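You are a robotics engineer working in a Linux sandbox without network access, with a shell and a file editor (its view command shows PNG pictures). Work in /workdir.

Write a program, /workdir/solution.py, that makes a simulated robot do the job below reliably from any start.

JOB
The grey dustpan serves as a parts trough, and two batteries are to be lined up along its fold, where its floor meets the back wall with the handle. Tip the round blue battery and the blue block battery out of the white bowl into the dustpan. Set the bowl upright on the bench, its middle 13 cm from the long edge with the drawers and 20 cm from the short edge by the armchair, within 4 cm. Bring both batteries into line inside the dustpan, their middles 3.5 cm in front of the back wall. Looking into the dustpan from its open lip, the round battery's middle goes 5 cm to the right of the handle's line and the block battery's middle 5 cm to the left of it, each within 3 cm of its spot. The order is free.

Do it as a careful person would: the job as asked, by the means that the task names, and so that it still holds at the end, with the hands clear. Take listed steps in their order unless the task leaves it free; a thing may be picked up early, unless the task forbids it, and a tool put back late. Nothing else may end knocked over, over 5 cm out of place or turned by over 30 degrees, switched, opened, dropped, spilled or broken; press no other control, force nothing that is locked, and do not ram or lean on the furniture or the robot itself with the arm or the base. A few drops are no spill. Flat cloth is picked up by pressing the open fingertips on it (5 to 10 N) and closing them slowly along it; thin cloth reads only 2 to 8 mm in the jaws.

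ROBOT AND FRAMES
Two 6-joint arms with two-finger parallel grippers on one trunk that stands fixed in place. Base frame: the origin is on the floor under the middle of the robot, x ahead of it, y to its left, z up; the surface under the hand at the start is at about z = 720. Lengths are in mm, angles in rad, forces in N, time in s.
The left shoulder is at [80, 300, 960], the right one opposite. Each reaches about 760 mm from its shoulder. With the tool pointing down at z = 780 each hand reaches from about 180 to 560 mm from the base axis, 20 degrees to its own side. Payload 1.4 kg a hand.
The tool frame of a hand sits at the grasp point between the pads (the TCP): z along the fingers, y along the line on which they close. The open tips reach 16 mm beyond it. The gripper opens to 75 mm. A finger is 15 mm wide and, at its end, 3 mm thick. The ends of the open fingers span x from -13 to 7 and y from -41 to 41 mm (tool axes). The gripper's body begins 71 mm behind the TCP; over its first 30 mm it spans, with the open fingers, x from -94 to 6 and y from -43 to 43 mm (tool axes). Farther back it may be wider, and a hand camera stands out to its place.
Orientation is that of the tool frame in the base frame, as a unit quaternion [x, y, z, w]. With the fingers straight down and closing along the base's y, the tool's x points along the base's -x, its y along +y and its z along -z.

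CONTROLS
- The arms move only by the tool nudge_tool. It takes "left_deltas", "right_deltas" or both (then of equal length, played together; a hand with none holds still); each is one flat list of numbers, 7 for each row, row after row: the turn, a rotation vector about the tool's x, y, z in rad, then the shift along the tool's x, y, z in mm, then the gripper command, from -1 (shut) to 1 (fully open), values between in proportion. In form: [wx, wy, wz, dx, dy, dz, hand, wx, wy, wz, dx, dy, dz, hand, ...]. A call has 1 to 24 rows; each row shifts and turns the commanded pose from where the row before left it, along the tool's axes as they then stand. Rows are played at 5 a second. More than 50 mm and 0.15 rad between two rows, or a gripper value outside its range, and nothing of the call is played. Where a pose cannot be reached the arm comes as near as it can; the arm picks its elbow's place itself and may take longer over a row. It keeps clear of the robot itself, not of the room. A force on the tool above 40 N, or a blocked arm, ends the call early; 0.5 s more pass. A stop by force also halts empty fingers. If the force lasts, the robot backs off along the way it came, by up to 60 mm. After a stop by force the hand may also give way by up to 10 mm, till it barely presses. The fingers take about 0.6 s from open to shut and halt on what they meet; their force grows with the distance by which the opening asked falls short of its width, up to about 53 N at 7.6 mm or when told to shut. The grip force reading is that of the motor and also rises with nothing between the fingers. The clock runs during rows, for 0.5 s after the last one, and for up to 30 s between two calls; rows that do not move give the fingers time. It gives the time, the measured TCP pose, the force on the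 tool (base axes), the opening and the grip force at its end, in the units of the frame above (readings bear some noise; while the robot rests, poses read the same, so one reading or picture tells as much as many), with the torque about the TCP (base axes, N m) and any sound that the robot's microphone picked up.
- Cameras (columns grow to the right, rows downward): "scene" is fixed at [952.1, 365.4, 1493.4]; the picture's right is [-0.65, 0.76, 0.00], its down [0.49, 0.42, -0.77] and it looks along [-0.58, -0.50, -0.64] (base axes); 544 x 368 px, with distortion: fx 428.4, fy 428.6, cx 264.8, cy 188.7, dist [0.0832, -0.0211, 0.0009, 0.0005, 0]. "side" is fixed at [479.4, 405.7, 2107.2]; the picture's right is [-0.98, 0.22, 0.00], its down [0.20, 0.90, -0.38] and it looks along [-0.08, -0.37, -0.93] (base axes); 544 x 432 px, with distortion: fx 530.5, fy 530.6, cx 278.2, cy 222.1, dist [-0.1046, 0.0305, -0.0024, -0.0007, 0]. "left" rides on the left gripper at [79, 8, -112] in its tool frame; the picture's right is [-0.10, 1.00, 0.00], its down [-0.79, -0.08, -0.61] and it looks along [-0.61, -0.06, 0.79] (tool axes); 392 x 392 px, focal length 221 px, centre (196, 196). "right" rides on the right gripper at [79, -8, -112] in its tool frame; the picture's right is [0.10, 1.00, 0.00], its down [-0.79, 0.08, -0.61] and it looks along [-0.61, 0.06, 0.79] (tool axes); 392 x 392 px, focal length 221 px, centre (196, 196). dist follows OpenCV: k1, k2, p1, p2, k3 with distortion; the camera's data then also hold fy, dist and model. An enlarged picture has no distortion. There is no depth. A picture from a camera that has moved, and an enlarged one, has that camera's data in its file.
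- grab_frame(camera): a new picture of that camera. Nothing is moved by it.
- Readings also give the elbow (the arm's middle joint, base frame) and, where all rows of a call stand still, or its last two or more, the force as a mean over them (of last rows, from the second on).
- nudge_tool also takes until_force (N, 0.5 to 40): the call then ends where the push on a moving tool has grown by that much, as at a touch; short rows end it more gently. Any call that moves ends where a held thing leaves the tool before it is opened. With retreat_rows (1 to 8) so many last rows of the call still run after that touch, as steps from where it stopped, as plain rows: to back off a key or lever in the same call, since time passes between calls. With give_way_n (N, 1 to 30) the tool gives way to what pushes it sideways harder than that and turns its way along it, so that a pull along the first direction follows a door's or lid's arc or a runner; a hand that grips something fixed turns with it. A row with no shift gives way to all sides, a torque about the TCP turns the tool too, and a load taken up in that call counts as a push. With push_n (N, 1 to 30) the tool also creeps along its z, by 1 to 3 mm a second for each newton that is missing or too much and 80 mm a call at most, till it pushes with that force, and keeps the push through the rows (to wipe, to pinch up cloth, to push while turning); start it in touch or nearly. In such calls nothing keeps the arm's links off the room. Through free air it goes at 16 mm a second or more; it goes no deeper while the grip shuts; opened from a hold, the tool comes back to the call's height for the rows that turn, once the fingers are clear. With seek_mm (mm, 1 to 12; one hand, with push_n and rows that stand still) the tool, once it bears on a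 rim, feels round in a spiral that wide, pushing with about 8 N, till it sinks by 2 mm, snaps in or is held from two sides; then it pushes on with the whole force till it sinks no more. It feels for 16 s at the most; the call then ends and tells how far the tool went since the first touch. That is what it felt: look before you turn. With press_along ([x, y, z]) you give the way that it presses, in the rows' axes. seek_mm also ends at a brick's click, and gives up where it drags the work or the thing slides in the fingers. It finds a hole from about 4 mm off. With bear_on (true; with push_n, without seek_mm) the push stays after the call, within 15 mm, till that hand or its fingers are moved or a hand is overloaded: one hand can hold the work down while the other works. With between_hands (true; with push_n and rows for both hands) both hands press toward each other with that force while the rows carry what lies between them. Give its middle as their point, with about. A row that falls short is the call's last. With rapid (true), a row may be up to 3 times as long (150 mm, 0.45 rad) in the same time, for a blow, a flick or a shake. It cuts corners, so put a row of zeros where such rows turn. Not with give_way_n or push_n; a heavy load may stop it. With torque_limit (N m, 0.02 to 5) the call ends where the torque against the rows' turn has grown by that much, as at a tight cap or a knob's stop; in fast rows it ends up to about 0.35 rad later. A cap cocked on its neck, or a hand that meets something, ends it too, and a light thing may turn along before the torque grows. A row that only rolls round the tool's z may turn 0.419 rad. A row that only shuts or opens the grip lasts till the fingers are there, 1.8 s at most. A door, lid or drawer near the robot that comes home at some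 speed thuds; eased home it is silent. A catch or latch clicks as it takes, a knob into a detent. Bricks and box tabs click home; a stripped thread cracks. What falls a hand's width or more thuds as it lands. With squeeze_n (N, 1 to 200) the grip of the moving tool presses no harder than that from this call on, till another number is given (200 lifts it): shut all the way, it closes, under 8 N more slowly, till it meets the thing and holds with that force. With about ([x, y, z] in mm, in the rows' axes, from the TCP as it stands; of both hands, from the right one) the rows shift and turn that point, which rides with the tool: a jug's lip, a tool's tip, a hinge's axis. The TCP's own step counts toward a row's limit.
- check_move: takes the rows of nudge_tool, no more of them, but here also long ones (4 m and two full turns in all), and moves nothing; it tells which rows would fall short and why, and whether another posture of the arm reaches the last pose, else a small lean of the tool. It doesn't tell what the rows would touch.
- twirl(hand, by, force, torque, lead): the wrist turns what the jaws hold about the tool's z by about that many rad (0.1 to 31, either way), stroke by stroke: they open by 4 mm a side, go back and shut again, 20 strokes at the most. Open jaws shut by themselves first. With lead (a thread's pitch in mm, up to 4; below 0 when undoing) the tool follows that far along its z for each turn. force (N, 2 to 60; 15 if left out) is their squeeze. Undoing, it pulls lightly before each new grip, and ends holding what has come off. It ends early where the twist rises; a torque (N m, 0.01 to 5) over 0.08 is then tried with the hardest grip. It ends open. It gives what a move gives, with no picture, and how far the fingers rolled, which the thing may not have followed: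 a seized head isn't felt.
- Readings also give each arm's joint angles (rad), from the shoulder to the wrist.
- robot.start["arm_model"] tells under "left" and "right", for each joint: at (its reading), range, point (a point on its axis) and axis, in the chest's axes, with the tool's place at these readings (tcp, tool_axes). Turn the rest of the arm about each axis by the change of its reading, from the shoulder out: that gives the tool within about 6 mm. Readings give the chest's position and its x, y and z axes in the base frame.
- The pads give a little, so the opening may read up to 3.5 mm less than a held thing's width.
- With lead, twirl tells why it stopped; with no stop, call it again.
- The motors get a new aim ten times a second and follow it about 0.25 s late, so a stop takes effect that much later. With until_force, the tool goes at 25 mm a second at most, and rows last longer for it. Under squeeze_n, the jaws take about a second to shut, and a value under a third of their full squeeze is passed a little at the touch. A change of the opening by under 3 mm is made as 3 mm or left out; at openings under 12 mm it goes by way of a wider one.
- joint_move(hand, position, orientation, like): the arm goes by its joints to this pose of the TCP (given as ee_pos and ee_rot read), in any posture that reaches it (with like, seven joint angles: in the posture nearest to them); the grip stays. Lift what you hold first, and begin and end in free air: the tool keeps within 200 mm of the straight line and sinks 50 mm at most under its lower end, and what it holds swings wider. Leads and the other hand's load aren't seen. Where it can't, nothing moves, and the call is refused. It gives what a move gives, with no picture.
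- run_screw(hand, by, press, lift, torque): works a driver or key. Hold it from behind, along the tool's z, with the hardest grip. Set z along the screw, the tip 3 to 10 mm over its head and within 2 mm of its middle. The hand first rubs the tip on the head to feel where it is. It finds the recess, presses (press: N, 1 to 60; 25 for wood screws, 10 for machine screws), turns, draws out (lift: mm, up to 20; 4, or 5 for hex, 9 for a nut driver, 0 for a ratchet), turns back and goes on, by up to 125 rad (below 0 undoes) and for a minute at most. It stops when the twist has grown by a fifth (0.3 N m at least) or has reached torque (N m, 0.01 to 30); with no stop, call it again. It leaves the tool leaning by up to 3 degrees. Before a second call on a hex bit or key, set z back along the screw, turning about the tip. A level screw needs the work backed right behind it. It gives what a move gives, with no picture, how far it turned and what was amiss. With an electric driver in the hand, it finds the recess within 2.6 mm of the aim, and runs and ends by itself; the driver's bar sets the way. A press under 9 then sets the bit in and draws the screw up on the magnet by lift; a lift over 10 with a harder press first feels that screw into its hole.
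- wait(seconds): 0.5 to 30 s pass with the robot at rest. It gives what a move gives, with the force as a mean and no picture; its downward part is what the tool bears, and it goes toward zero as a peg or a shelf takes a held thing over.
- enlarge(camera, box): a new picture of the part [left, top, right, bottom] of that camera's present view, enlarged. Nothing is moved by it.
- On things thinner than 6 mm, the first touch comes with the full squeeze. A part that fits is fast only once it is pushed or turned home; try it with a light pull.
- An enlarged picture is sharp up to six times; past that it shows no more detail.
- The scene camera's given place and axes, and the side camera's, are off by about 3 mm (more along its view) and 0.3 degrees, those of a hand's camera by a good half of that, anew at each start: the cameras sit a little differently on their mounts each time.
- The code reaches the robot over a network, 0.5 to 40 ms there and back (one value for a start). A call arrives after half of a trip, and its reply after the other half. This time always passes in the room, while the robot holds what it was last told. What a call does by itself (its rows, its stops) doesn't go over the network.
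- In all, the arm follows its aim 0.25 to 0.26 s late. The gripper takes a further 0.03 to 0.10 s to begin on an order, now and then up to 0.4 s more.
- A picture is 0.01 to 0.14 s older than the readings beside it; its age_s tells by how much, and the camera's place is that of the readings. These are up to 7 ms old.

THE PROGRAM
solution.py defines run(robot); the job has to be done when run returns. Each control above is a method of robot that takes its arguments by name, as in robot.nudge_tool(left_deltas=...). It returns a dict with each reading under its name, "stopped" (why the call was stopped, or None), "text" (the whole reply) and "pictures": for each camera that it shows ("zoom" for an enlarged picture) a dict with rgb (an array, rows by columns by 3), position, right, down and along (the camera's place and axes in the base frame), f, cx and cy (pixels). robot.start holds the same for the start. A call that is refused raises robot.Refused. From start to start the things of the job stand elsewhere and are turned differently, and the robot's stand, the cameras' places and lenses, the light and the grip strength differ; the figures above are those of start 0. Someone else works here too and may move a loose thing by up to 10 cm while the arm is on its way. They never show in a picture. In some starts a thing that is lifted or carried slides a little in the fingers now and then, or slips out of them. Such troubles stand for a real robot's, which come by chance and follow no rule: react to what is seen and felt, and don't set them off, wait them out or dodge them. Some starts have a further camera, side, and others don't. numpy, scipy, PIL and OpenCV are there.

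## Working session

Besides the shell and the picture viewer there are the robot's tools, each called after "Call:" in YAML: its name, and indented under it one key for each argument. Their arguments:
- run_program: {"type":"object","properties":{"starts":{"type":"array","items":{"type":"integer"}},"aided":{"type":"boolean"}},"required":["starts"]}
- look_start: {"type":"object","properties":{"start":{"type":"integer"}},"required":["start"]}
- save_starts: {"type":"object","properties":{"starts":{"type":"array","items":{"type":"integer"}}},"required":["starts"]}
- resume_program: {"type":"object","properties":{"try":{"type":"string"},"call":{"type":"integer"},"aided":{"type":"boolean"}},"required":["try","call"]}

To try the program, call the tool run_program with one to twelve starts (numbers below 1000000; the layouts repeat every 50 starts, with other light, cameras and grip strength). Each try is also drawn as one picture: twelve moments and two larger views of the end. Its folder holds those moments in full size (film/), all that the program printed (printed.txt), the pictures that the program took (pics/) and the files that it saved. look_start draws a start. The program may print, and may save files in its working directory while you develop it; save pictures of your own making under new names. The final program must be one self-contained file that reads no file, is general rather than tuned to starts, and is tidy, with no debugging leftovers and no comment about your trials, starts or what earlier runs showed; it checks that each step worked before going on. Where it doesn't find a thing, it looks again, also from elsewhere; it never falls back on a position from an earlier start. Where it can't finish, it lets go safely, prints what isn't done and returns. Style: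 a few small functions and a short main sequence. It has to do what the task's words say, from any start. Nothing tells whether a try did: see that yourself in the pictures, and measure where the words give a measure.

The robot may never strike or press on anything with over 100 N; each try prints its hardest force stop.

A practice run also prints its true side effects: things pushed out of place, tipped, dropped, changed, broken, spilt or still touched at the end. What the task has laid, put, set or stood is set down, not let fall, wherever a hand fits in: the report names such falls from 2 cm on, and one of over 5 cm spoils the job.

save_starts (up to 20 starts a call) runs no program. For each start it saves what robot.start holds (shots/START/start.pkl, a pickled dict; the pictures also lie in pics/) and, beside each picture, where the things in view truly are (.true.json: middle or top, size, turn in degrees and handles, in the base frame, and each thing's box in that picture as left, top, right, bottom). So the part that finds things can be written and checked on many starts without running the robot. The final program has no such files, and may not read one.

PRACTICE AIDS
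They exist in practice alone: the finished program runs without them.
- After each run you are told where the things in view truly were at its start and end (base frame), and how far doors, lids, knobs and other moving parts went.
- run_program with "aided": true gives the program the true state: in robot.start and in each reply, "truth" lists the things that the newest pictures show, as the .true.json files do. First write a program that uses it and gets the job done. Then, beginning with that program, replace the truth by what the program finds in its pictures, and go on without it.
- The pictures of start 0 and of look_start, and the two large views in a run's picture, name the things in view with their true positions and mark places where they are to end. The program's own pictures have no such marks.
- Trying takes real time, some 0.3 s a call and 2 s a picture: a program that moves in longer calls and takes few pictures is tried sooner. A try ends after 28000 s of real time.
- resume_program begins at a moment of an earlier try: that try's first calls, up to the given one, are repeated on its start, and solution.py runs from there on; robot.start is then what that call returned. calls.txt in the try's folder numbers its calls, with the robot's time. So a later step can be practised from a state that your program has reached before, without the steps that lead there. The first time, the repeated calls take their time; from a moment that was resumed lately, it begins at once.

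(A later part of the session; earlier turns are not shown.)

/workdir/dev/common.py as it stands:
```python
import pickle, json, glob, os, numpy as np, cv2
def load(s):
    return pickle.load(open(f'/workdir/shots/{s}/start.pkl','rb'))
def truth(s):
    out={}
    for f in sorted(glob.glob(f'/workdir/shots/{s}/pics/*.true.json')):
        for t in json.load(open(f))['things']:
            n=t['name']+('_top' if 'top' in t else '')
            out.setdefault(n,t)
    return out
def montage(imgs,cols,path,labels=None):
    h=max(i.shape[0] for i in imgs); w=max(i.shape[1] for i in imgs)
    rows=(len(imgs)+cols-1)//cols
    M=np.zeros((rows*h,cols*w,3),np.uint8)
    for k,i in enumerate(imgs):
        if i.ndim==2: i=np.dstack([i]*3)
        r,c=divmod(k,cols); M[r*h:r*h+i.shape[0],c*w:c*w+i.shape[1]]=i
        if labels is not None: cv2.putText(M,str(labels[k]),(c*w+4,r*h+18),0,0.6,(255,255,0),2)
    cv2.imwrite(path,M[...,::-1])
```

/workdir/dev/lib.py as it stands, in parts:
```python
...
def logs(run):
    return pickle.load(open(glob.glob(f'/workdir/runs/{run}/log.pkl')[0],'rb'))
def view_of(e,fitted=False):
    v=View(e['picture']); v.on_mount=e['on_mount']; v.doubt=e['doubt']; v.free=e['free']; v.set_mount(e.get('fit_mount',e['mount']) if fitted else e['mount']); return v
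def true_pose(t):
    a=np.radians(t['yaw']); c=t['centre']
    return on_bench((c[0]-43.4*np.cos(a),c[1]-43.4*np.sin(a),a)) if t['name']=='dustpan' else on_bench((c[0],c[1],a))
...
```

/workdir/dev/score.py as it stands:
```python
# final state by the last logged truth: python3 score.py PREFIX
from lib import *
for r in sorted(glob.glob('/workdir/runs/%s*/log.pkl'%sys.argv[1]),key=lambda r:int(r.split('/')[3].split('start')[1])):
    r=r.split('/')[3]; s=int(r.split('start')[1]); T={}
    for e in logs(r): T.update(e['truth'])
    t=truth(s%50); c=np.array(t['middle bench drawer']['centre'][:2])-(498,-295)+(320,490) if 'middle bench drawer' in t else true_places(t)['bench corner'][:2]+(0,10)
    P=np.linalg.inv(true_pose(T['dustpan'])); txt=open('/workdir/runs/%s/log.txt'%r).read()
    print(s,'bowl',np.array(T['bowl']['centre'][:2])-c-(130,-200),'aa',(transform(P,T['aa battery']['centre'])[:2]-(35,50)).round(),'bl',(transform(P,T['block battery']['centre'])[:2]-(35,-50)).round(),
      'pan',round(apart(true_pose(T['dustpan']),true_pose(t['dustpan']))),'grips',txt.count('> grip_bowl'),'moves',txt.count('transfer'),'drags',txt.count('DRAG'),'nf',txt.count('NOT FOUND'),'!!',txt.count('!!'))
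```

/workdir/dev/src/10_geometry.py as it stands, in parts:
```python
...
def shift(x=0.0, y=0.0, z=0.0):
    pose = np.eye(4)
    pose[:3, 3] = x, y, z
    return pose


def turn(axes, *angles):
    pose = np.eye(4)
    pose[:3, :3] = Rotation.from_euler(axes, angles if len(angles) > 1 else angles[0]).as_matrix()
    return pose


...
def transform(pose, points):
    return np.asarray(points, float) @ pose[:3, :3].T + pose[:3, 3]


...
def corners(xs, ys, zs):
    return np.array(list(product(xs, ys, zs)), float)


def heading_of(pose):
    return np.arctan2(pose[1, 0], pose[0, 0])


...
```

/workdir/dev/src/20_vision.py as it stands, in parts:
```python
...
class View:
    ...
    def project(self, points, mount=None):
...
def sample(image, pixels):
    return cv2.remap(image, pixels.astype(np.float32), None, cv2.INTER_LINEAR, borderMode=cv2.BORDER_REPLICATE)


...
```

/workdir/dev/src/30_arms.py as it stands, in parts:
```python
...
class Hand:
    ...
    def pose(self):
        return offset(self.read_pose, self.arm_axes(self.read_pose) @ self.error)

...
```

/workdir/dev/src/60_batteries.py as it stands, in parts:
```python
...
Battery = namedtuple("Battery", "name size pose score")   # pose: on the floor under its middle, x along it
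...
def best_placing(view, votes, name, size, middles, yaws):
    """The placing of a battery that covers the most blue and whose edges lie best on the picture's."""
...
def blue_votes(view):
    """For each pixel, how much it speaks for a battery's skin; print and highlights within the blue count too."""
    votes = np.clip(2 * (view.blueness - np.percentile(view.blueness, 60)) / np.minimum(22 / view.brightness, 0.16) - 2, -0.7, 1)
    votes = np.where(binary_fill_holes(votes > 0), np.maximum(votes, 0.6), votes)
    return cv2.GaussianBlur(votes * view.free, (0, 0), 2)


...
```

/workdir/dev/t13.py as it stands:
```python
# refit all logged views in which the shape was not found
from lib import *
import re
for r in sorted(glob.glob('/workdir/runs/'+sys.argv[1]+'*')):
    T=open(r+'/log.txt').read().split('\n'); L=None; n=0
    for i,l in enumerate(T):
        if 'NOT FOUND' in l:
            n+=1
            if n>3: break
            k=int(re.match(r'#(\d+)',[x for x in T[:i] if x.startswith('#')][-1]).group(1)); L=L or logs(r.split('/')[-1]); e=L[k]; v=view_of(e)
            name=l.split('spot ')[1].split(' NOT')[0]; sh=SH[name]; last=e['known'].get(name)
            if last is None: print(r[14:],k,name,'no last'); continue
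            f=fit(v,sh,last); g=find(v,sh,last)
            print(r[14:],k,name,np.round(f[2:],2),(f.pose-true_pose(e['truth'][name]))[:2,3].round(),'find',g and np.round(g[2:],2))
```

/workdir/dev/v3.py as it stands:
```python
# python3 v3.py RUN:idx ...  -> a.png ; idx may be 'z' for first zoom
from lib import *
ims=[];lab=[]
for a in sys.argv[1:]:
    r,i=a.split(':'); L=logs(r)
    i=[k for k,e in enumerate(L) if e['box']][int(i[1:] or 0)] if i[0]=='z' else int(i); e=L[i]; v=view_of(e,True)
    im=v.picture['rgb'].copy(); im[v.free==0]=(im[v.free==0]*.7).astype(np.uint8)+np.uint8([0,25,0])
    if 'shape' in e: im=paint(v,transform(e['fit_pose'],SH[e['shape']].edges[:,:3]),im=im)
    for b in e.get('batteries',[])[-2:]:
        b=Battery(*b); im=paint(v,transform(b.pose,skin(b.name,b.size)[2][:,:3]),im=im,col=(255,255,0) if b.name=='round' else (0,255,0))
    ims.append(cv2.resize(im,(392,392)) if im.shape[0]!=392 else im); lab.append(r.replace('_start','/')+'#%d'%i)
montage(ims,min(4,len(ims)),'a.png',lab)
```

Call:
run_program:
  starts: [28,29,30,31,34,35,36,38,39,50,51,53]
  aided: true

```text
start 28: the program ran to its end; ended at 257 s after 201 calls; force stops 0; side effects: none; picture: runs/023_start28/film.png
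truly, at the start (base frame, mm): bowl middle [365.0, 79.0, 751.0], turned 88.0 degrees; dustpan middle [410.0, -258.0, 752.0], turned 90.0 degrees; aa battery middle [345.0, 80.0, 732.0], turned 88.0 degrees; dustpan top [410.0, -220.0, 725.0], turned 90.0 degrees; block battery middle [380.0, 78.0, 749.0], turned 88.0 degrees
truly, at the end (base frame, mm): bowl middle [400.0, 300.0, 751.0], turned 107.0 degrees; dustpan middle [410.0, -259.0, 752.0], turned 90.0 degrees; aa battery middle [362.0, -266.0, 730.0], turned -179.0 degrees; dustpan top [410.0, -222.0, 725.0], turned 90.0 degrees; block battery middle [459.0, -267.0, 732.0], turned 90.0 degrees; speaker panel middle [592.0, -340.0, 732.0], turned -102.0 degrees; middle bench drawer middle [448.0, -295.0, 586.0], slid to 0.0 (shut 0.0, open 330.0); left bench drawer middle [448.0, 168.0, 586.0], slid to 0.0 (shut 0.0, open 330.0); speaker cabinet middle [665.0, -158.0, 760.0], turned -122.0 degrees
truly, parts that move: middle bench drawer slides from 0 (shut) to 330 (open) mm: 0 at the start, 0 to 0 on the way, 0 at the end; left bench drawer slides from 0 (shut) to 330 (open) mm: 0 at the start, 0 to 0 on the way, 0 at the end
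Done.

start 29: the program ran to its end; ended at 324 s after 255 calls; force stops 0; side effects: none; picture: runs/023_start29/film.png
truly, at the start (base frame, mm): bowl middle [419.0, 105.0, 751.0], turned -167.0 degrees; dustpan middle [460.0, -258.0, 752.0], turned 90.0 degrees; aa battery middle [423.0, 85.0, 732.0], turned -167.0 degrees; dustpan top [460.0, -220.0, 725.0], turned 90.0 degrees; block battery middle [416.0, 120.0, 749.0], turned -167.0 degrees
truly, at the end (base frame, mm): bowl middle [453.0, 287.0, 751.0], turned -139.0 degrees; dustpan middle [460.0, -258.0, 752.0], turned 90.0 degrees; aa battery middle [408.0, -270.0, 730.0], turned -179.0 degrees; dustpan top [460.0, -221.0, 725.0], turned 90.0 degrees; block battery middle [506.0, -265.0, 732.0], turned 90.0 degrees; speaker panel middle [642.0, -340.0, 732.0], turned -102.0 degrees; middle bench drawer middle [498.0, -295.0, 586.0], slid to 0.0 (shut 0.0, open 330.0); left bench drawer middle [498.0, 168.0, 586.0], slid to 0.0 (shut 0.0, open 330.0)
truly, parts that move: middle bench drawer slides from 0 (shut) to 330 (open) mm: 0 at the start, 0 to 0 on the way, 0 at the end; left bench drawer slides from 0 (shut) to 330 (open) mm: 0 at the start, 0 to 0 on the way, 0 at the end
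Done.

start 30: the program ran to its end; ended at 246 s after 196 calls; force stops 0; side effects: none; picture: runs/023_start30/film.png
truly, at the start (base frame, mm): bowl middle [463.0, 75.0, 751.0], turned 169.0 degrees; dustpan middle [460.0, -308.0, 752.0], turned 90.0 degrees; aa battery middle [459.0, 55.0, 732.0], turned 169.0 degrees; dustpan top [460.0, -270.0, 725.0], turned 90.0 degrees; block battery middle [466.0, 90.0, 749.0], turned 169.0 degrees
truly, at the end (base frame, mm): bowl middle [439.0, 249.0, 751.0], turned 176.0 degrees; dustpan middle [460.0, -308.0, 752.0], turned 90.0 degrees; aa battery middle [406.0, -316.0, 730.0], turned 0.0 degrees; dustpan top [460.0, -270.0, 725.0], turned 90.0 degrees; block battery middle [507.0, -310.0, 732.0], turned -91.0 degrees; speaker panel middle [642.0, -390.0, 732.0], turned -102.0 degrees; middle bench drawer middle [498.0, -345.0, 586.0], slid to 0.0 (shut 0.0, open 330.0)
truly, parts that move: middle bench drawer slides from 0 (shut) to 330 (open) mm: 0 at the start, 0 to 0 on the way, 0 at the end; left bench drawer slides from 0 (shut) to 330 (open) mm: 0 at the start, 0 to 0 on the way, 0 at the end
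Done.

start 31: the program ran to its end; ended at 254 s after 195 calls; force stops 0; side effects: none; picture: runs/023_start31/film.png
truly, at the start (base frame, mm): bowl middle [456.0, 105.0, 751.0], turned -175.0 degrees; dustpan middle [460.0, -258.0, 752.0], turned 90.0 degrees; aa battery middle [458.0, 85.0, 732.0], turned -175.0 degrees; dustpan top [460.0, -220.0, 725.0], turned 90.0 degrees; block battery middle [455.0, 120.0, 749.0], turned -175.0 degrees
truly, at the end (base frame, mm): bowl middle [443.0, 302.0, 751.0], turned -150.0 degrees; dustpan middle [463.0, -258.0, 752.0], turned 90.0 degrees; aa battery middle [407.0, -267.0, 730.0], turned -5.0 degrees; dustpan top [463.0, -220.0, 725.0], turned 90.0 degrees; block battery middle [515.0, -273.0, 737.0], turned -90.0 degrees; speaker panel middle [642.0, -340.0, 732.0], turned -102.0 degrees; middle bench drawer middle [498.0, -295.0, 586.0], slid to 0.0 (shut 0.0, open 330.0); left bench drawer middle [498.0, 168.0, 586.0], slid to 0.0 (shut 0.0, open 330.0)
truly, parts that move: middle bench drawer slides from 0 (shut) to 330 (open) mm: 0 at the start, 0 to 0 on the way, 0 at the end; left bench drawer slides from 0 (shut) to 330 (open) mm: 0 at the start, 0 to 0 on the way, 0 at the end
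Done.

start 34: the program ran to its end; ended at 263 s after 215 calls; force stops 0; side effects: none; picture: runs/023_start34/film.png
truly, at the start (base frame, mm): bowl middle [354.0, 131.0, 751.0], turned 80.0 degrees; dustpan middle [377.0, -271.0, 752.0], turned 86.0 degrees; aa battery middle [334.0, 135.0, 732.0], turned 80.0 degrees; dustpan top [380.0, -233.0, 725.0], turned 86.0 degrees; block battery middle [369.0, 128.0, 749.0], turned 80.0 degrees; speaker panel middle [592.0, -290.0, 732.0], turned -102.0 degrees; middle bench drawer middle [448.0, -245.0, 586.0], slid to 0.0 (shut 0.0, open 330.0); left bench drawer middle [448.0, 218.0, 586.0], slid to 0.0 (shut 0.0, open 330.0); speaker cabinet middle [665.0, -108.0, 760.0], turned -122.0 degrees; jar lid middle [736.0, -198.0, 786.0], turned -90.0 degrees; jar middle [736.0, -198.0, 754.0], turned -90.0 degrees; speaker housing middle [728.0, 205.0, 733.0], turned -150.0 degrees; nail brush middle [340.0, -670.0, 737.0], turned -105.0 degrees; sponge middle [450.0, -680.0, 736.0]; towel middle [653.0, 9.0, 730.0], its own corners [[752.0, 96.0, 724.0], [769.0, -52.0, 723.0], [557.0, -77.0, 723.0], [533.0, 22.0, 724.0]], 43% lying open; work cloth middle [793.0, 270.0, 721.0], its own corners [[687.0, 370.0, 722.0], [539.0, 6.0, 721.0], [919.0, -75.0, 721.0], [1084.0, 494.0, 721.0]], 98% lying open
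truly, at the end (base frame, mm): bowl middle [401.0, 338.0, 751.0], turned 76.0 degrees; dustpan middle [377.0, -271.0, 752.0], turned 86.0 degrees; aa battery middle [321.0, -275.0, 731.0], turned -5.0 degrees; dustpan top [380.0, -233.0, 725.0], turned 86.0 degrees; block battery middle [425.0, -275.0, 732.0], turned 86.0 degrees; speaker panel middle [592.0, -290.0, 732.0], turned -102.0 degrees; middle bench drawer middle [448.0, -245.0, 586.0], slid to 0.0 (shut 0.0, open 330.0); left bench drawer middle [448.0, 218.0, 586.0], slid to 0.0 (shut 0.0, open 330.0); nail brush middle [340.0, -670.0, 737.0], turned -105.0 degrees
truly, parts that move: middle bench drawer slides from 0 (shut) to 330 (open) mm: 0 at the start, 0 to 0 on the way, 0 at the end; left bench drawer slides from 0 (shut) to 330 (open) mm: 0 at the start, 0 to 0 on the way, 0 at the end
Done.

start 35: the program ran to its end; ended at 265 s after 206 calls; force stops 0; side effects: none; picture: runs/023_start35/film.png
truly, at the start (base frame, mm): bowl middle [457.0, 74.0, 751.0], turned 9.0 degrees; dustpan middle [510.0, -258.0, 752.0], turned 90.0 degrees; aa battery middle [454.0, 94.0, 732.0], turned 9.0 degrees; dustpan top [510.0, -220.0, 725.0], turned 90.0 degrees; block battery middle [459.0, 59.0, 749.0], turned 9.0 degrees; speaker panel middle [692.0, -340.0, 732.0], turned -102.0 degrees; middle bench drawer middle [548.0, -295.0, 586.0], slid to 0.0 (shut 0.0, open 330.0); left bench drawer middle [548.0, 168.0, 586.0], slid to 0.0 (shut 0.0, open 330.0); speaker cabinet middle [765.0, -158.0, 760.0], turned -122.0 degrees; nail brush middle [440.0, -720.0, 737.0], turned -105.0 degrees
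truly, at the end (base frame, mm): bowl middle [490.0, 279.0, 751.0], turned 17.0 degrees; dustpan middle [510.0, -258.0, 752.0], turned 90.0 degrees; aa battery middle [464.0, -271.0, 731.0], turned 0.0 degrees; dustpan top [510.0, -220.0, 725.0], turned 90.0 degrees; block battery middle [561.0, -270.0, 732.0], turned -91.0 degrees
truly, parts that move: middle bench drawer slides from 0 (shut) to 330 (open) mm: 0 at the start, 0 to 0 on the way, 0 at the end; left bench drawer slides from 0 (shut) to 330 (open) mm: 0 at the start, 0 to 0 on the way, 0 at the end
Done.

start 36: the program ran to its end; ended at 279 s after 221 calls; force stops 0; side effects: none; picture: runs/023_start36/film.png
truly, at the start (base frame, mm): bowl middle [427.0, 48.0, 751.0], turned 81.0 degrees; dustpan middle [460.0, -308.0, 752.0], turned 90.0 degrees; aa battery middle [407.0, 51.0, 732.0], turned 81.0 degrees; dustpan top [460.0, -270.0, 725.0], turned 90.0 degrees; block battery middle [442.0, 45.0, 749.0], turned 81.0 degrees
truly, at the end (base frame, mm): bowl middle [453.0, 232.0, 751.0], turned 53.0 degrees; dustpan middle [460.0, -308.0, 752.0], turned 90.0 degrees; aa battery middle [409.0, -327.0, 731.0], turned 0.0 degrees; dustpan top [460.0, -270.0, 725.0], turned 90.0 degrees; block battery middle [507.0, -316.0, 732.0], turned 90.0 degrees; speaker panel middle [642.0, -390.0, 732.0], turned -102.0 degrees; middle bench drawer middle [498.0, -345.0, 586.0], slid to 0.0 (shut 0.0, open 330.0)
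truly, parts that move: middle bench drawer slides from 0 (shut) to 330 (open) mm: 0 at the start, 0 to 0 on the way, 0 at the end; left bench drawer slides from 0 (shut) to 330 (open) mm: 0 at the start, 0 to 0 on the way, 0 at the end
Done.

start 38: the program ran to its end; ended at 236 s after 191 calls; force stops 0; side effects: none; picture: runs/023_start38/film.png
truly, at the start (base frame, mm): bowl middle [403.0, 118.0, 751.0], turned -69.0 degrees; dustpan middle [460.0, -258.0, 752.0], turned 90.0 degrees; aa battery middle [422.0, 125.0, 732.0], turned -69.0 degrees; dustpan top [460.0, -220.0, 725.0], turned 90.0 degrees; block battery middle [389.0, 113.0, 749.0], turned -69.0 degrees
truly, at the end (base frame, mm): bowl middle [451.0, 300.0, 751.0], turned -51.0 degrees; dustpan middle [460.0, -258.0, 752.0], turned 90.0 degrees; aa battery middle [406.0, -265.0, 731.0], turned -179.0 degrees; dustpan top [460.0, -220.0, 725.0], turned 90.0 degrees; block battery middle [507.0, -263.0, 737.0], turned -90.0 degrees; speaker panel middle [642.0, -340.0, 732.0], turned -102.0 degrees; middle bench drawer middle [498.0, -295.0, 586.0], slid to 0.0 (shut 0.0, open 330.0); left bench drawer middle [498.0, 168.0, 586.0], slid to 0.0 (shut 0.0, open 330.0)
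truly, parts that move: middle bench drawer slides from 0 (shut) to 330 (open) mm: 0 at the start, 0 to 0 on the way, 0 at the end; left bench drawer slides from 0 (shut) to 330 (open) mm: 0 at the start, 0 to 0 on the way, 0 at the end
Done.

start 39: the program ran to its end; ended at 292 s after 231 calls; force stops 0; side effects: none; picture: runs/023_start39/film.png
truly, at the start (base frame, mm): bowl middle [396.0, 182.0, 751.0], turned 81.0 degrees; dustpan middle [460.0, -208.0, 752.0], turned 90.0 degrees; aa battery middle [376.0, 185.0, 732.0], turned 81.0 degrees; dustpan top [460.0, -170.0, 725.0], turned 90.0 degrees; block battery middle [411.0, 180.0, 749.0], turned 81.0 degrees; speaker panel middle [642.0, -290.0, 732.0], turned -102.0 degrees; middle bench drawer middle [498.0, -245.0, 586.0], slid to 0.0 (shut 0.0, open 330.0); nail brush middle [390.0, -670.0, 737.0], turned -105.0 degrees; speaker cabinet middle [715.0, -108.0, 760.0], turned -122.0 degrees; jar lid middle [786.0, -198.0, 786.0], turned -90.0 degrees; sponge middle [500.0, -680.0, 736.0]; jar middle [786.0, -198.0, 754.0], turned -90.0 degrees
truly, at the end (base frame, mm): bowl middle [456.0, 326.0, 751.0], turned 105.0 degrees; dustpan middle [460.0, -208.0, 752.0], turned 90.0 degrees; aa battery middle [403.0, -216.0, 731.0], turned 0.0 degrees; dustpan top [460.0, -170.0, 725.0], turned 90.0 degrees; block battery middle [507.0, -217.0, 732.0], turned 90.0 degrees; speaker panel middle [642.0, -290.0, 732.0], turned -102.0 degrees; middle bench drawer middle [498.0, -245.0, 586.0], slid to 0.0 (shut 0.0, open 330.0); nail brush middle [390.0, -670.0, 737.0], turned -105.0 degrees; left bench drawer middle [498.0, 218.0, 586.0], slid to 0.0 (shut 0.0, open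 330.0)
truly, parts that move: middle bench drawer slides from 0 (shut) to 330 (open) mm: 0 at the start, 0 to 0 on the way, 0 at the end; left bench drawer slides from 0 (shut) to 330 (open) mm: 0 at the start, 0 to 0 on the way, 0 at the end
Done.

start 50: the program ran to its end; ended at 302 s after 246 calls; force stops 0; side effects: none; picture: runs/023_start50/film.png
truly, at the start (base frame, mm): bowl middle [449.0, 84.0, 751.0], turned -97.0 degrees; dustpan middle [460.0, -258.0, 752.0], turned 90.0 degrees; aa battery middle [469.0, 81.0, 732.0], turned -97.0 degrees; dustpan top [460.0, -220.0, 725.0], turned 90.0 degrees; block battery middle [434.0, 86.0, 749.0], turned -97.0 degrees; speaker panel middle [642.0, -340.0, 732.0], turned -102.0 degrees; middle bench drawer middle [498.0, -295.0, 586.0], slid to 0.0 (shut 0.0, open 330.0); left bench drawer middle [498.0, 168.0, 586.0], slid to 0.0 (shut 0.0, open 330.0); speaker cabinet middle [715.0, -158.0, 760.0], turned -122.0 degrees; jar lid middle [786.0, -248.0, 786.0], turned -90.0 degrees; jar middle [786.0, -248.0, 754.0], turned -90.0 degrees; towel middle [703.0, -41.0, 730.0], its own corners [[802.0, 46.0, 724.0], [819.0, -102.0, 723.0], [607.0, -127.0, 723.0], [583.0, -28.0, 724.0]], 43% lying open; speaker housing middle [778.0, 155.0, 733.0], turned -150.0 degrees; nail brush middle [390.0, -720.0, 737.0], turned -105.0 degrees
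truly, at the end (base frame, mm): bowl middle [453.0, 274.0, 751.0], turned -104.0 degrees; dustpan middle [460.0, -258.0, 752.0], turned 90.0 degrees; aa battery middle [414.0, -269.0, 731.0], turned 180.0 degrees; dustpan top [460.0, -220.0, 725.0], turned 90.0 degrees; block battery middle [509.0, -265.0, 737.0], turned 90.0 degrees; speaker panel middle [642.0, -340.0, 732.0], turned -102.0 degrees; middle bench drawer middle [498.0, -295.0, 586.0], slid to 0.0 (shut 0.0, open 330.0)
truly, parts that move: middle bench drawer slides from 0 (shut) to 330 (open) mm: 0 at the start, 0 to 0 on the way, 0 at the end; left bench drawer slides from 0 (shut) to 330 (open) mm: 0 at the start, 0 to 0 on the way, 0 at the end
put_bowl_away: the bowl is no longer where it was
Done.

start 51: the program ran to its end; ended at 297 s after 231 calls; force stops 0; side effects: none; picture: runs/023_start51/film.png
truly, at the start (base frame, mm): bowl middle [362.0, 48.0, 751.0], turned 83.0 degrees; dustpan middle [410.0, -308.0, 752.0], turned 90.0 degrees; aa battery middle [342.0, 51.0, 732.0], turned 83.0 degrees; dustpan top [410.0, -270.0, 725.0], turned 90.0 degrees; block battery middle [377.0, 46.0, 749.0], turned 83.0 degrees
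truly, at the end (base frame, mm): bowl middle [405.0, 238.0, 751.0], turned 105.0 degrees; dustpan middle [410.0, -308.0, 752.0], turned 90.0 degrees; aa battery middle [364.0, -318.0, 730.0], turned 179.0 degrees; dustpan top [410.0, -270.0, 725.0], turned 90.0 degrees; block battery middle [459.0, -313.0, 732.0], turned 89.0 degrees; speaker panel middle [592.0, -390.0, 732.0], turned -102.0 degrees; middle bench drawer middle [448.0, -345.0, 586.0], slid to 0.0 (shut 0.0, open 330.0); speaker cabinet middle [665.0, -208.0, 760.0], turned -122.0 degrees
truly, parts that move: middle bench drawer slides from 0 (shut) to 330 (open) mm: 0 at the start, 0 to 0 on the way, 0 at the end; left bench drawer slides from 0 (shut) to 330 (open) mm: 0 at the start, 0 to 0 on the way, 0 at the end
Done.

start 53: the program ran to its end; ended at 571 s after 489 calls; force stops 0; side effects: none; picture: runs/023_start53/film.png
truly, at the start (base frame, mm): bowl middle [426.0, 110.0, 751.0], turned 166.0 degrees; dustpan middle [460.0, -258.0, 752.0], turned 90.0 degrees; aa battery middle [421.0, 91.0, 732.0], turned 166.0 degrees; dustpan top [460.0, -220.0, 725.0], turned 90.0 degrees; block battery middle [430.0, 124.0, 749.0], turned 166.0 degrees
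truly, at the end (base frame, mm): bowl middle [440.0, 295.0, 751.0], turned -158.0 degrees; dustpan middle [457.0, -260.0, 752.0], turned 90.0 degrees; aa battery middle [409.0, -270.0, 730.0], turned 0.0 degrees; dustpan top [457.0, -222.0, 725.0], turned 90.0 degrees; block battery middle [504.0, -271.0, 732.0], turned -90.0 degrees; speaker panel middle [642.0, -340.0, 732.0], turned -102.0 degrees; middle bench drawer middle [498.0, -295.0, 586.0], slid to 0.0 (shut 0.0, open 330.0)
truly, parts that move: middle bench drawer slides from 0 (shut) to 330 (open) mm: 0 at the start, 0 to 0 on the way, 0 at the end; left bench drawer slides from 0 (shut) to 330 (open) mm: 0 at the start, 0 to 0 on the way, 0 at the end
put_bowl_away: the bowl is no longer where it was
line_up: the round battery is no longer where it was
line_up: the fingers missed the round battery
Done.
```

```bash
cd /workdir/dev; python3 score.py 023
```

```text
28 bowl [ 0. 10.] aa [ 1. -2.] bl [0. 1.] pan 1 grips 2 moves 2 drags 0 nf 0 !! 0
29 bowl [ 3. -3.] aa [-4.  2.] bl [1. 4.] pan 0 grips 3 moves 3 drags 1 nf 0 !! 0
30 bowl [-11.   9.] aa [0. 4.] bl [6. 3.] pan 0 grips 2 moves 2 drags 0 nf 1 !! 0
31 bowl [-7. 12.] aa [-1.  6.] bl [-7. -2.] pan 3 grips 2 moves 2 drags 0 nf 0 !! 0
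34 bowl [ 1. -2.] aa [1. 6.] bl [8. 2.] pan 0 grips 3 moves 2 drags 0 nf 0 !! 0
35 bowl [-10. -11.] aa [-5. -4.] bl [-4. -1.] pan 0 grips 2 moves 2 drags 0 nf 0 !! 0
36 bowl [ 3. -8.] aa [-11.   1.] bl [0. 3.] pan 0 grips 3 moves 2 drags 0 nf 0 !! 0
38 bowl [ 1. 10.] aa [1. 4.] bl [3. 3.] pan 0 grips 2 moves 2 drags 0 nf 0 !! 0
39 bowl [  6. -14.] aa [0. 7.] bl [-1.  3.] pan 0 grips 2 moves 3 drags 1 nf 3 !! 0
50 bowl [  3. -16.] aa [-3. -4.] bl [1. 1.] pan 0 grips 3 moves 3 drags 0 nf 0 !! 0
51 bowl [ 5. -2.] aa [-2. -4.] bl [3. 1.] pan 0 grips 3 moves 2 drags 0 nf 0 !! 0
53 bowl [-10.   5.] aa [-2. -2.] bl [-3.  3.] pan 4 grips 3 moves 10 drags 1 nf 3 !! 0
```

```bash
cd /workdir/dev; sed -n '/> line_up/,$p' ../runs/023_start53/log.txt | grep  'batteries\|transfer\|seen\|open 0\|NOT\|thud' | cut -c1-120 | head -60; python3 t13.py 023
```

```text
   batteries block 18 (83,-17|-2) s=1386 round 14 (6,-1|87) s=535 true aa[ 9 -1 10] bl[ 84 -16  12]
   transfer block w 48 o 68 room 7.0 merit 18.0 lean 0.00 -> (35,-50|89) n 17 h 11
   seen block (84,-16|-4) s=1451 true aa[ 9 -1 10] bl[ 84 -16  12]
      open 0 -> 47.9
   batteries block 18 (32,-48|-88) s=1466 round 14 (6,-2|87) s=540 true aa[ 9 -1 10] bl[ 36 -49  12]
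   transfer block w 48 o 68 room 7.0 merit -12.8 lean 0.00 -> (130,0|-90) n 8 h 11
   seen block (34,-47|-90) s=1184 true aa[ 9 -1 10] bl[ 36 -49  12]
      open 0 -> 47.7
   batteries block 18 (130,-7|-90) s=1375 round 14 (9,-13|-93) s=177 true aa[ 9 -1 10] bl[130  -7  13]
   transfer round w 50 o 70 room 1.6 merit 22.5 lean 0.30 -> (35,50|-90) n 6 h 11
   spot dustpan NOT FOUND
   seen round (9,-6|-89) s=51 true aa[ 9 -1 10] bl[130  -7  13]
   batteries block 18 (128,-6|-89) s=1338 round 14 (7,-1|87) s=538 true aa[ 9 -1 10] bl[130  -7  13]
   transfer block w 48 o 68 room 7.0 merit 18.0 lean 0.00 -> (35,-50|-90) n 7 h 11
   seen block (129,-7|-89) s=1416 true aa[ 9 -1 10] bl[130  -7  13]
      open 0 -> 47.7
   batteries block 18 (38,-43|-91) s=1309 round 14 (9,-4|90) s=187 true aa[ 9 -1 10] bl[ 37 -43  12]
   transfer round w 0 o 7 room 3.1 merit -6.3 lean 0.55 -> (28,48|70) n 1 DRAG
   seen round (8,-4|91) s=486 true aa[ 9 -1 10] bl[ 37 -43  12]
   batteries block 18 (34,-42|-89) s=1462 round 14 (5,21|88) s=416 true aa[ 8 22 10] bl[ 37 -43  12]
   transfer block w 48 o 68 room 7.0 merit -13.6 lean 0.30 -> (130,0|-90) n 7 h 11
   seen block (37,-42|-89) s=1351 true aa[ 8 22 10] bl[ 37 -43  12]
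      open 0 -> 47.7
   batteries block 18 (126,-4|-89) s=1345 round 14 (6,21|88) s=405 true aa[ 8 22 10] bl[127  -5  13]
   transfer block w 48 o 68 room 7.0 merit 18.0 lean 0.00 -> (35,-50|89) n 30 h 11
   seen block (126,-4|-89) s=1499 true aa[ 8 22 10] bl[127  -5  13]
      open 0 -> 47.7
   batteries block 18 (32,-46|-89) s=1428 round 14 (6,21|88) s=410 true aa[ 8 21 10] bl[ 34 -42  12]
   transfer round w 50 o 61 room 3.0 merit 15.7 lean 0.55 -> (90,50|89) n 6 h 10
   seen round (6,11|91) s=388 true aa[ 8 21 10] bl[ 34 -42  12]
      open 0 -> 0.0
   batteries block 18 (27,-16|87) s=1282 round 14 (11,25|-89) s=220 true aa[10 37 10] bl[ 26 -12  12]
   transfer block w 48 o 68 room 7.0 merit 15.9 lean 0.30 -> (35,-50|89) n 5 h 11
   seen block (27,-14|87) s=1353 true aa[10 37 10] bl[ 26 -12  12]
      open 0 -> 47.5
   batteries block 18 (33,-51|-89) s=1307 round 14 (10,26|-86) s=222 true aa[11 38 10] bl[ 32 -46  12]
   transfer round w 50 o 70 room 2.6 merit 23.5 lean 0.30 -> (35,50|-90) n 5 h 11
   seen round (10,38|-89) s=420 true aa[11 38 10] bl[ 32 -46  12]
      open 0 -> 48.9
   batteries block 18 (34,-51|-89) s=1297 round 14 (33,46|92) s=488 true aa[33 48 10] bl[ 32 -47  12]
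023_start30 1 bowl no last
023_start39 4 bowl [0.67 0.58 7.43] [0. 1.] find None
023_start39 6 bowl [0.62 0.54 7.93] [-3.  2.] find None
023_start39 8 bowl [0.67 0.59 7.72] [-3.  1.] find None
023_start53 15 bowl [ 0.36 -0.1   9.12] [  1. -81.] find None
023_start53 16 bowl [ 0.28 -0.07  8.51] [ -4. -92.] find None
023_start53 36 dustpan [0.81 0.18 6.94] [-2. -6.] find None
```

```bash
cd /workdir/dev; python3 - <<'E'
from lib import *
L=logs('023_start53'); print([(i,e['tag'][:5]) for i,e in enumerate(L) if e['box']])
E
grep -n 'look\|batteries\|seen' ../runs/023_start53/log.txt | grep -B1 's=177\|s=51 \|s=187\|s=388\|s=220\|s=222' | grep -o '#[0-9]* '
```

```text
[(5, 'holds'), (12, 'holds'), (23, 'line_'), (25, 'line_'), (27, 'reach'), (29, 'line_'), (31, 'line_'), (33, 'reach'), (35, 'line_'), (38, 'reach'), (40, 'line_'), (42, 'line_'), (44, 'reach'), (46, 'line_'), (48, 'reach'), (50, 'line_'), (52, 'line_'), (54, 'reach'), (56, 'line_'), (58, 'line_'), (60, 'reach'), (62, 'line_'), (64, 'line_'), (66, 'reach'), (68, 'line_'), (70, 'reach'), (72, 'line_'), (74, 'reach'), (76, 'line_')]
#35 
#38 
#46 
#66 
#68 
#72 
```

```bash
cd /workdir/dev; python3 v3.py 023_start53:23 023_start53:25 023_start53:35 023_start53:38 023_start53:46 023_start53:64 023_start53:66 023_start53:68
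```

```text
(no output)
```

View /workdir/dev/a.png

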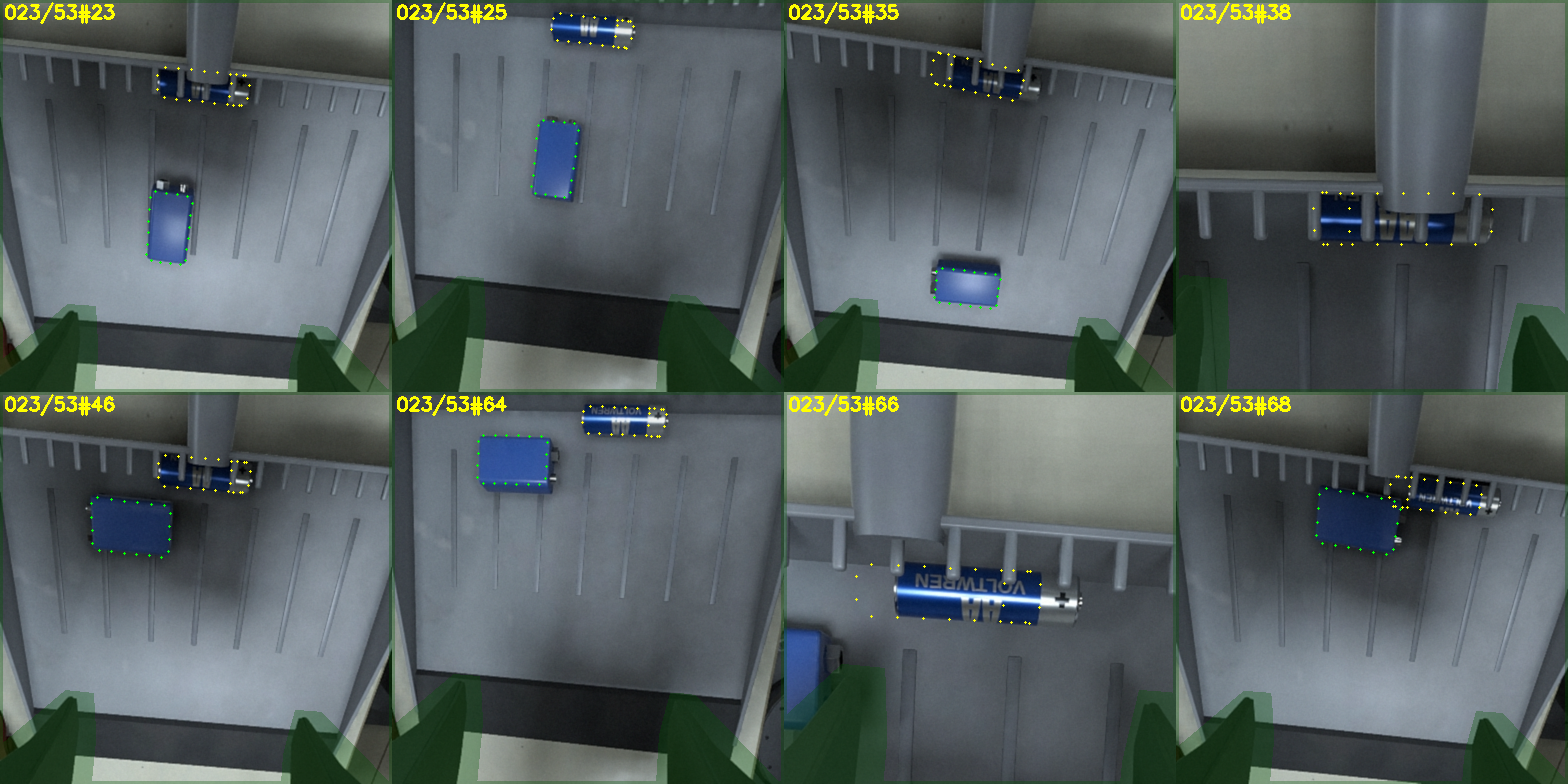

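```bash
cd /workdir/dev; cat > t23.py <<'E'
# which end of the round battery is bare: present choice against a shading cue
from lib import *
def shading(view,pose):
    pts=transform(pose,np.array([[(x,7*np.sin(a),7+7*np.cos(a)) for a in np.linspace(-1.2,1.2,9)] for x in (17.5,19,20.5,22,23.5)]).reshape(-1,3))
    L=sample(view.lab[...,0],view.project(pts).reshape(5,9,2))
    return np.median(L,0).std(), np.abs(np.diff(np.median(L,0))).mean()
def shading2(view,pose):
    pts=transform(pose,corners((17.5,19,20.5,22,23.5),np.linspace(-8,8,13),[7]))
    L=sample(view.lab[...,0],view.project(pts).reshape(5,13,2))
    return np.median(L,0).std(), np.median(L.std(1))
R=[]
for r in sorted(glob.glob('/workdir/runs/0[12]*/log.pkl')):
    for k,e in enumerate(pickle.load(open(r,'rb'))):
        B=[Battery(*b) for b in e.get('batteries',[]) if b[0]=='round']
        if not B or 'aa battery' not in e['truth'] or 'dustpan' not in e['truth']: continue
        b=B[-1]; v=view_of(e); t=transform(e['known']['dustpan']@np.linalg.inv(true_pose(e['truth']['dustpan'])),e['truth']['aa battery']['centre'])
        # the stored pose of a second look may be turned round: pick the hypothesis whose blue part fits
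        votes=blue_votes(v); b=max((best_placing(v,votes,'round',b.size,b.pose[None,:3,3],[heading_of(b.pose)+a]) for a in (0,np.pi)),key=lambda x:x.score)
        H=[b.pose,b.pose@shift(-10)@turn('z',np.pi)]; d=[np.linalg.norm((h[:3,3]-t)[:2]) for h in H]
        if min(d)>7 or abs(d[0]-d[1])<3: continue
        g=int(np.argmin(d)); c=[np.r_[shading(v,h),shading2(v,h)] for h in H]; u=(np.linalg.inv(e['known']['dustpan'])@b.pose)[0,3]
        R.append((g==0,*(c[g]/c[1-g]),u))
        if g or min(R[-1][1:5])<1.2: print(r[14:-8],k,e['tag'][:5],'present ok' if g==0 else 'WRONG',np.array(R[-1][1:]))
R=np.array(R); print(len(R),R[:,0].mean(),(R[:,1:5]>1).mean(0),np.median(R[:,1:5],0))
E
python3 t23.py
```

```text
011_start12 21 line_ WRONG [3.19 5.09 1.94 1.43 8.49]
012_start20 21 line_ present ok [ 0.87  2.44  1.25  1.45 23.69]
012_start20 27 take_ present ok [ 3.39  1.33  3.53  1.17 20.  ]
012_start20 31 take_ present ok [ 1.31  0.57  2.52  0.88 20.13]
012_start20 43 take_ present ok [ 0.94  0.38  1.17  0.67 19.19]
012_start20 47 take_ present ok [ 2.09  1.    1.04  0.52 19.25]
012_start20 51 take_ present ok [ 1.46  0.64  0.86  0.62 19.3 ]
012_start20 55 take_ present ok [ 1.47  0.58  1.31  0.53 18.59]
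012_start20 59 take_ present ok [ 1.32  0.7   0.99  0.39 19.48]
012_start24 24 take_ present ok [ 0.85  1.88  1.28  1.65 24.09]
012_start24 44 line_ present ok [ 1.67  3.99  1.13  1.33 30.03]
012_start24 46 take_ present ok [ 0.75  1.2   0.94  0.97 27.76]
012_start24 50 take_ present ok [ 0.63  0.94  0.88  0.87 27.19]
012_start24 54 take_ present ok [ 0.67  0.6   0.75  0.79 31.85]
014_start20 6 reach present ok [ 0.91  3.46  1.43  1.83 26.81]
014_start20 14 reach present ok [ 1.13  3.75  1.45  1.7  19.24]
015_start24 4 reach WRONG [ 0.83  1.04  0.42  0.84 33.44]
016_start16 4 reach present ok [ 0.46  0.59  1.4   1.4  58.4 ]
016_start16 14 reach WRONG [  1.98   4.15   1.95   2.14 109.3 ]Traceback (most recent call last):
  File "/workdir/dev/t23.py", line 23, in <module>
    if g or min(R[-1][1:5])<1.2: print(r[14:-8],k,e['tag'][:5],'present ok' if g==0 else 'WRONG',np.array(R[-1][1:]))
                                                  ~~~~~~~~^^^^
TypeError: 'NoneType' object is not subscriptable
```

```bash
cd /workdir/dev; sed -i "s/e\['tag'\]\[:5\]/str(e['tag'])[:5]/; s/if g or min(R\[-1\]\[1:5\])<1.2:/if g or (R[-1][1]<1.1 and 'start20' not in r and 'start24' not in r):/" t23.py; python3 t23.py | tail -22
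```

```text
011_start12 21 line_ WRONG [3.19 5.09 1.94 1.43 8.49]
015_start24 4 reach WRONG [ 0.83  1.04  0.42  0.84 33.44]
016_start16 4 reach present ok [ 0.46  0.59  1.4   1.4  58.4 ]
016_start16 14 reach WRONG [  1.98   4.15   1.95   2.14 109.3 ]
018_start16 12 reach WRONG [ 1.39  1.53  2.28  2.52 90.01]
018_start16 24 reach WRONG [ 1.2   1.17  1.19  1.19 33.4 ]
022_start17 20 line_ WRONG [ 3.75  6.5   1.1   1.33 10.99]
022_start17 24 line_ WRONG [ 6.9   6.5   8.27  7.88 13.04]
022_start26 22 line_ WRONG [ 0.1   0.05  0.1   0.1  73.01]
022_start33 18 line_ present ok [ 0.89  1.74  0.89  0.9  18.63]
022_start33 22 line_ present ok [ 0.99  2.23  1.    1.04 18.6 ]
023_start28 19 line_ present ok [  0.8    1.73   1.19   1.18 151.97]
023_start28 23 line_ present ok [  0.75   1.63   1.05   1.05 151.94]
023_start29 28 reach WRONG [12.93 11.97  9.81  8.55 36.18]
023_start39 30 reach WRONG [ 0.56  1.09  0.61  0.62 83.87]
023_start51 23 line_ present ok [ 1.05  2.11  1.05  1.07 95.53]
023_start53 29 line_ WRONG [7.37 5.83 2.31 2.93 8.56]
023_start53 35 line_ WRONG [12.91 17.71  3.5   3.69  9.17]
023_start53 66 reach WRONG [4.41 9.15 4.47 4.55 6.26]
023_start53 68 line_ WRONG [ 2.13  3.2   1.75  1.91 10.7 ]
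023_start53 72 line_ WRONG [10.74  9.9   4.5   4.34 10.27]
270 0.9444444444444444 [0.94 0.97 0.96 0.95] [5.17 8.55 4.83 4.99]
```

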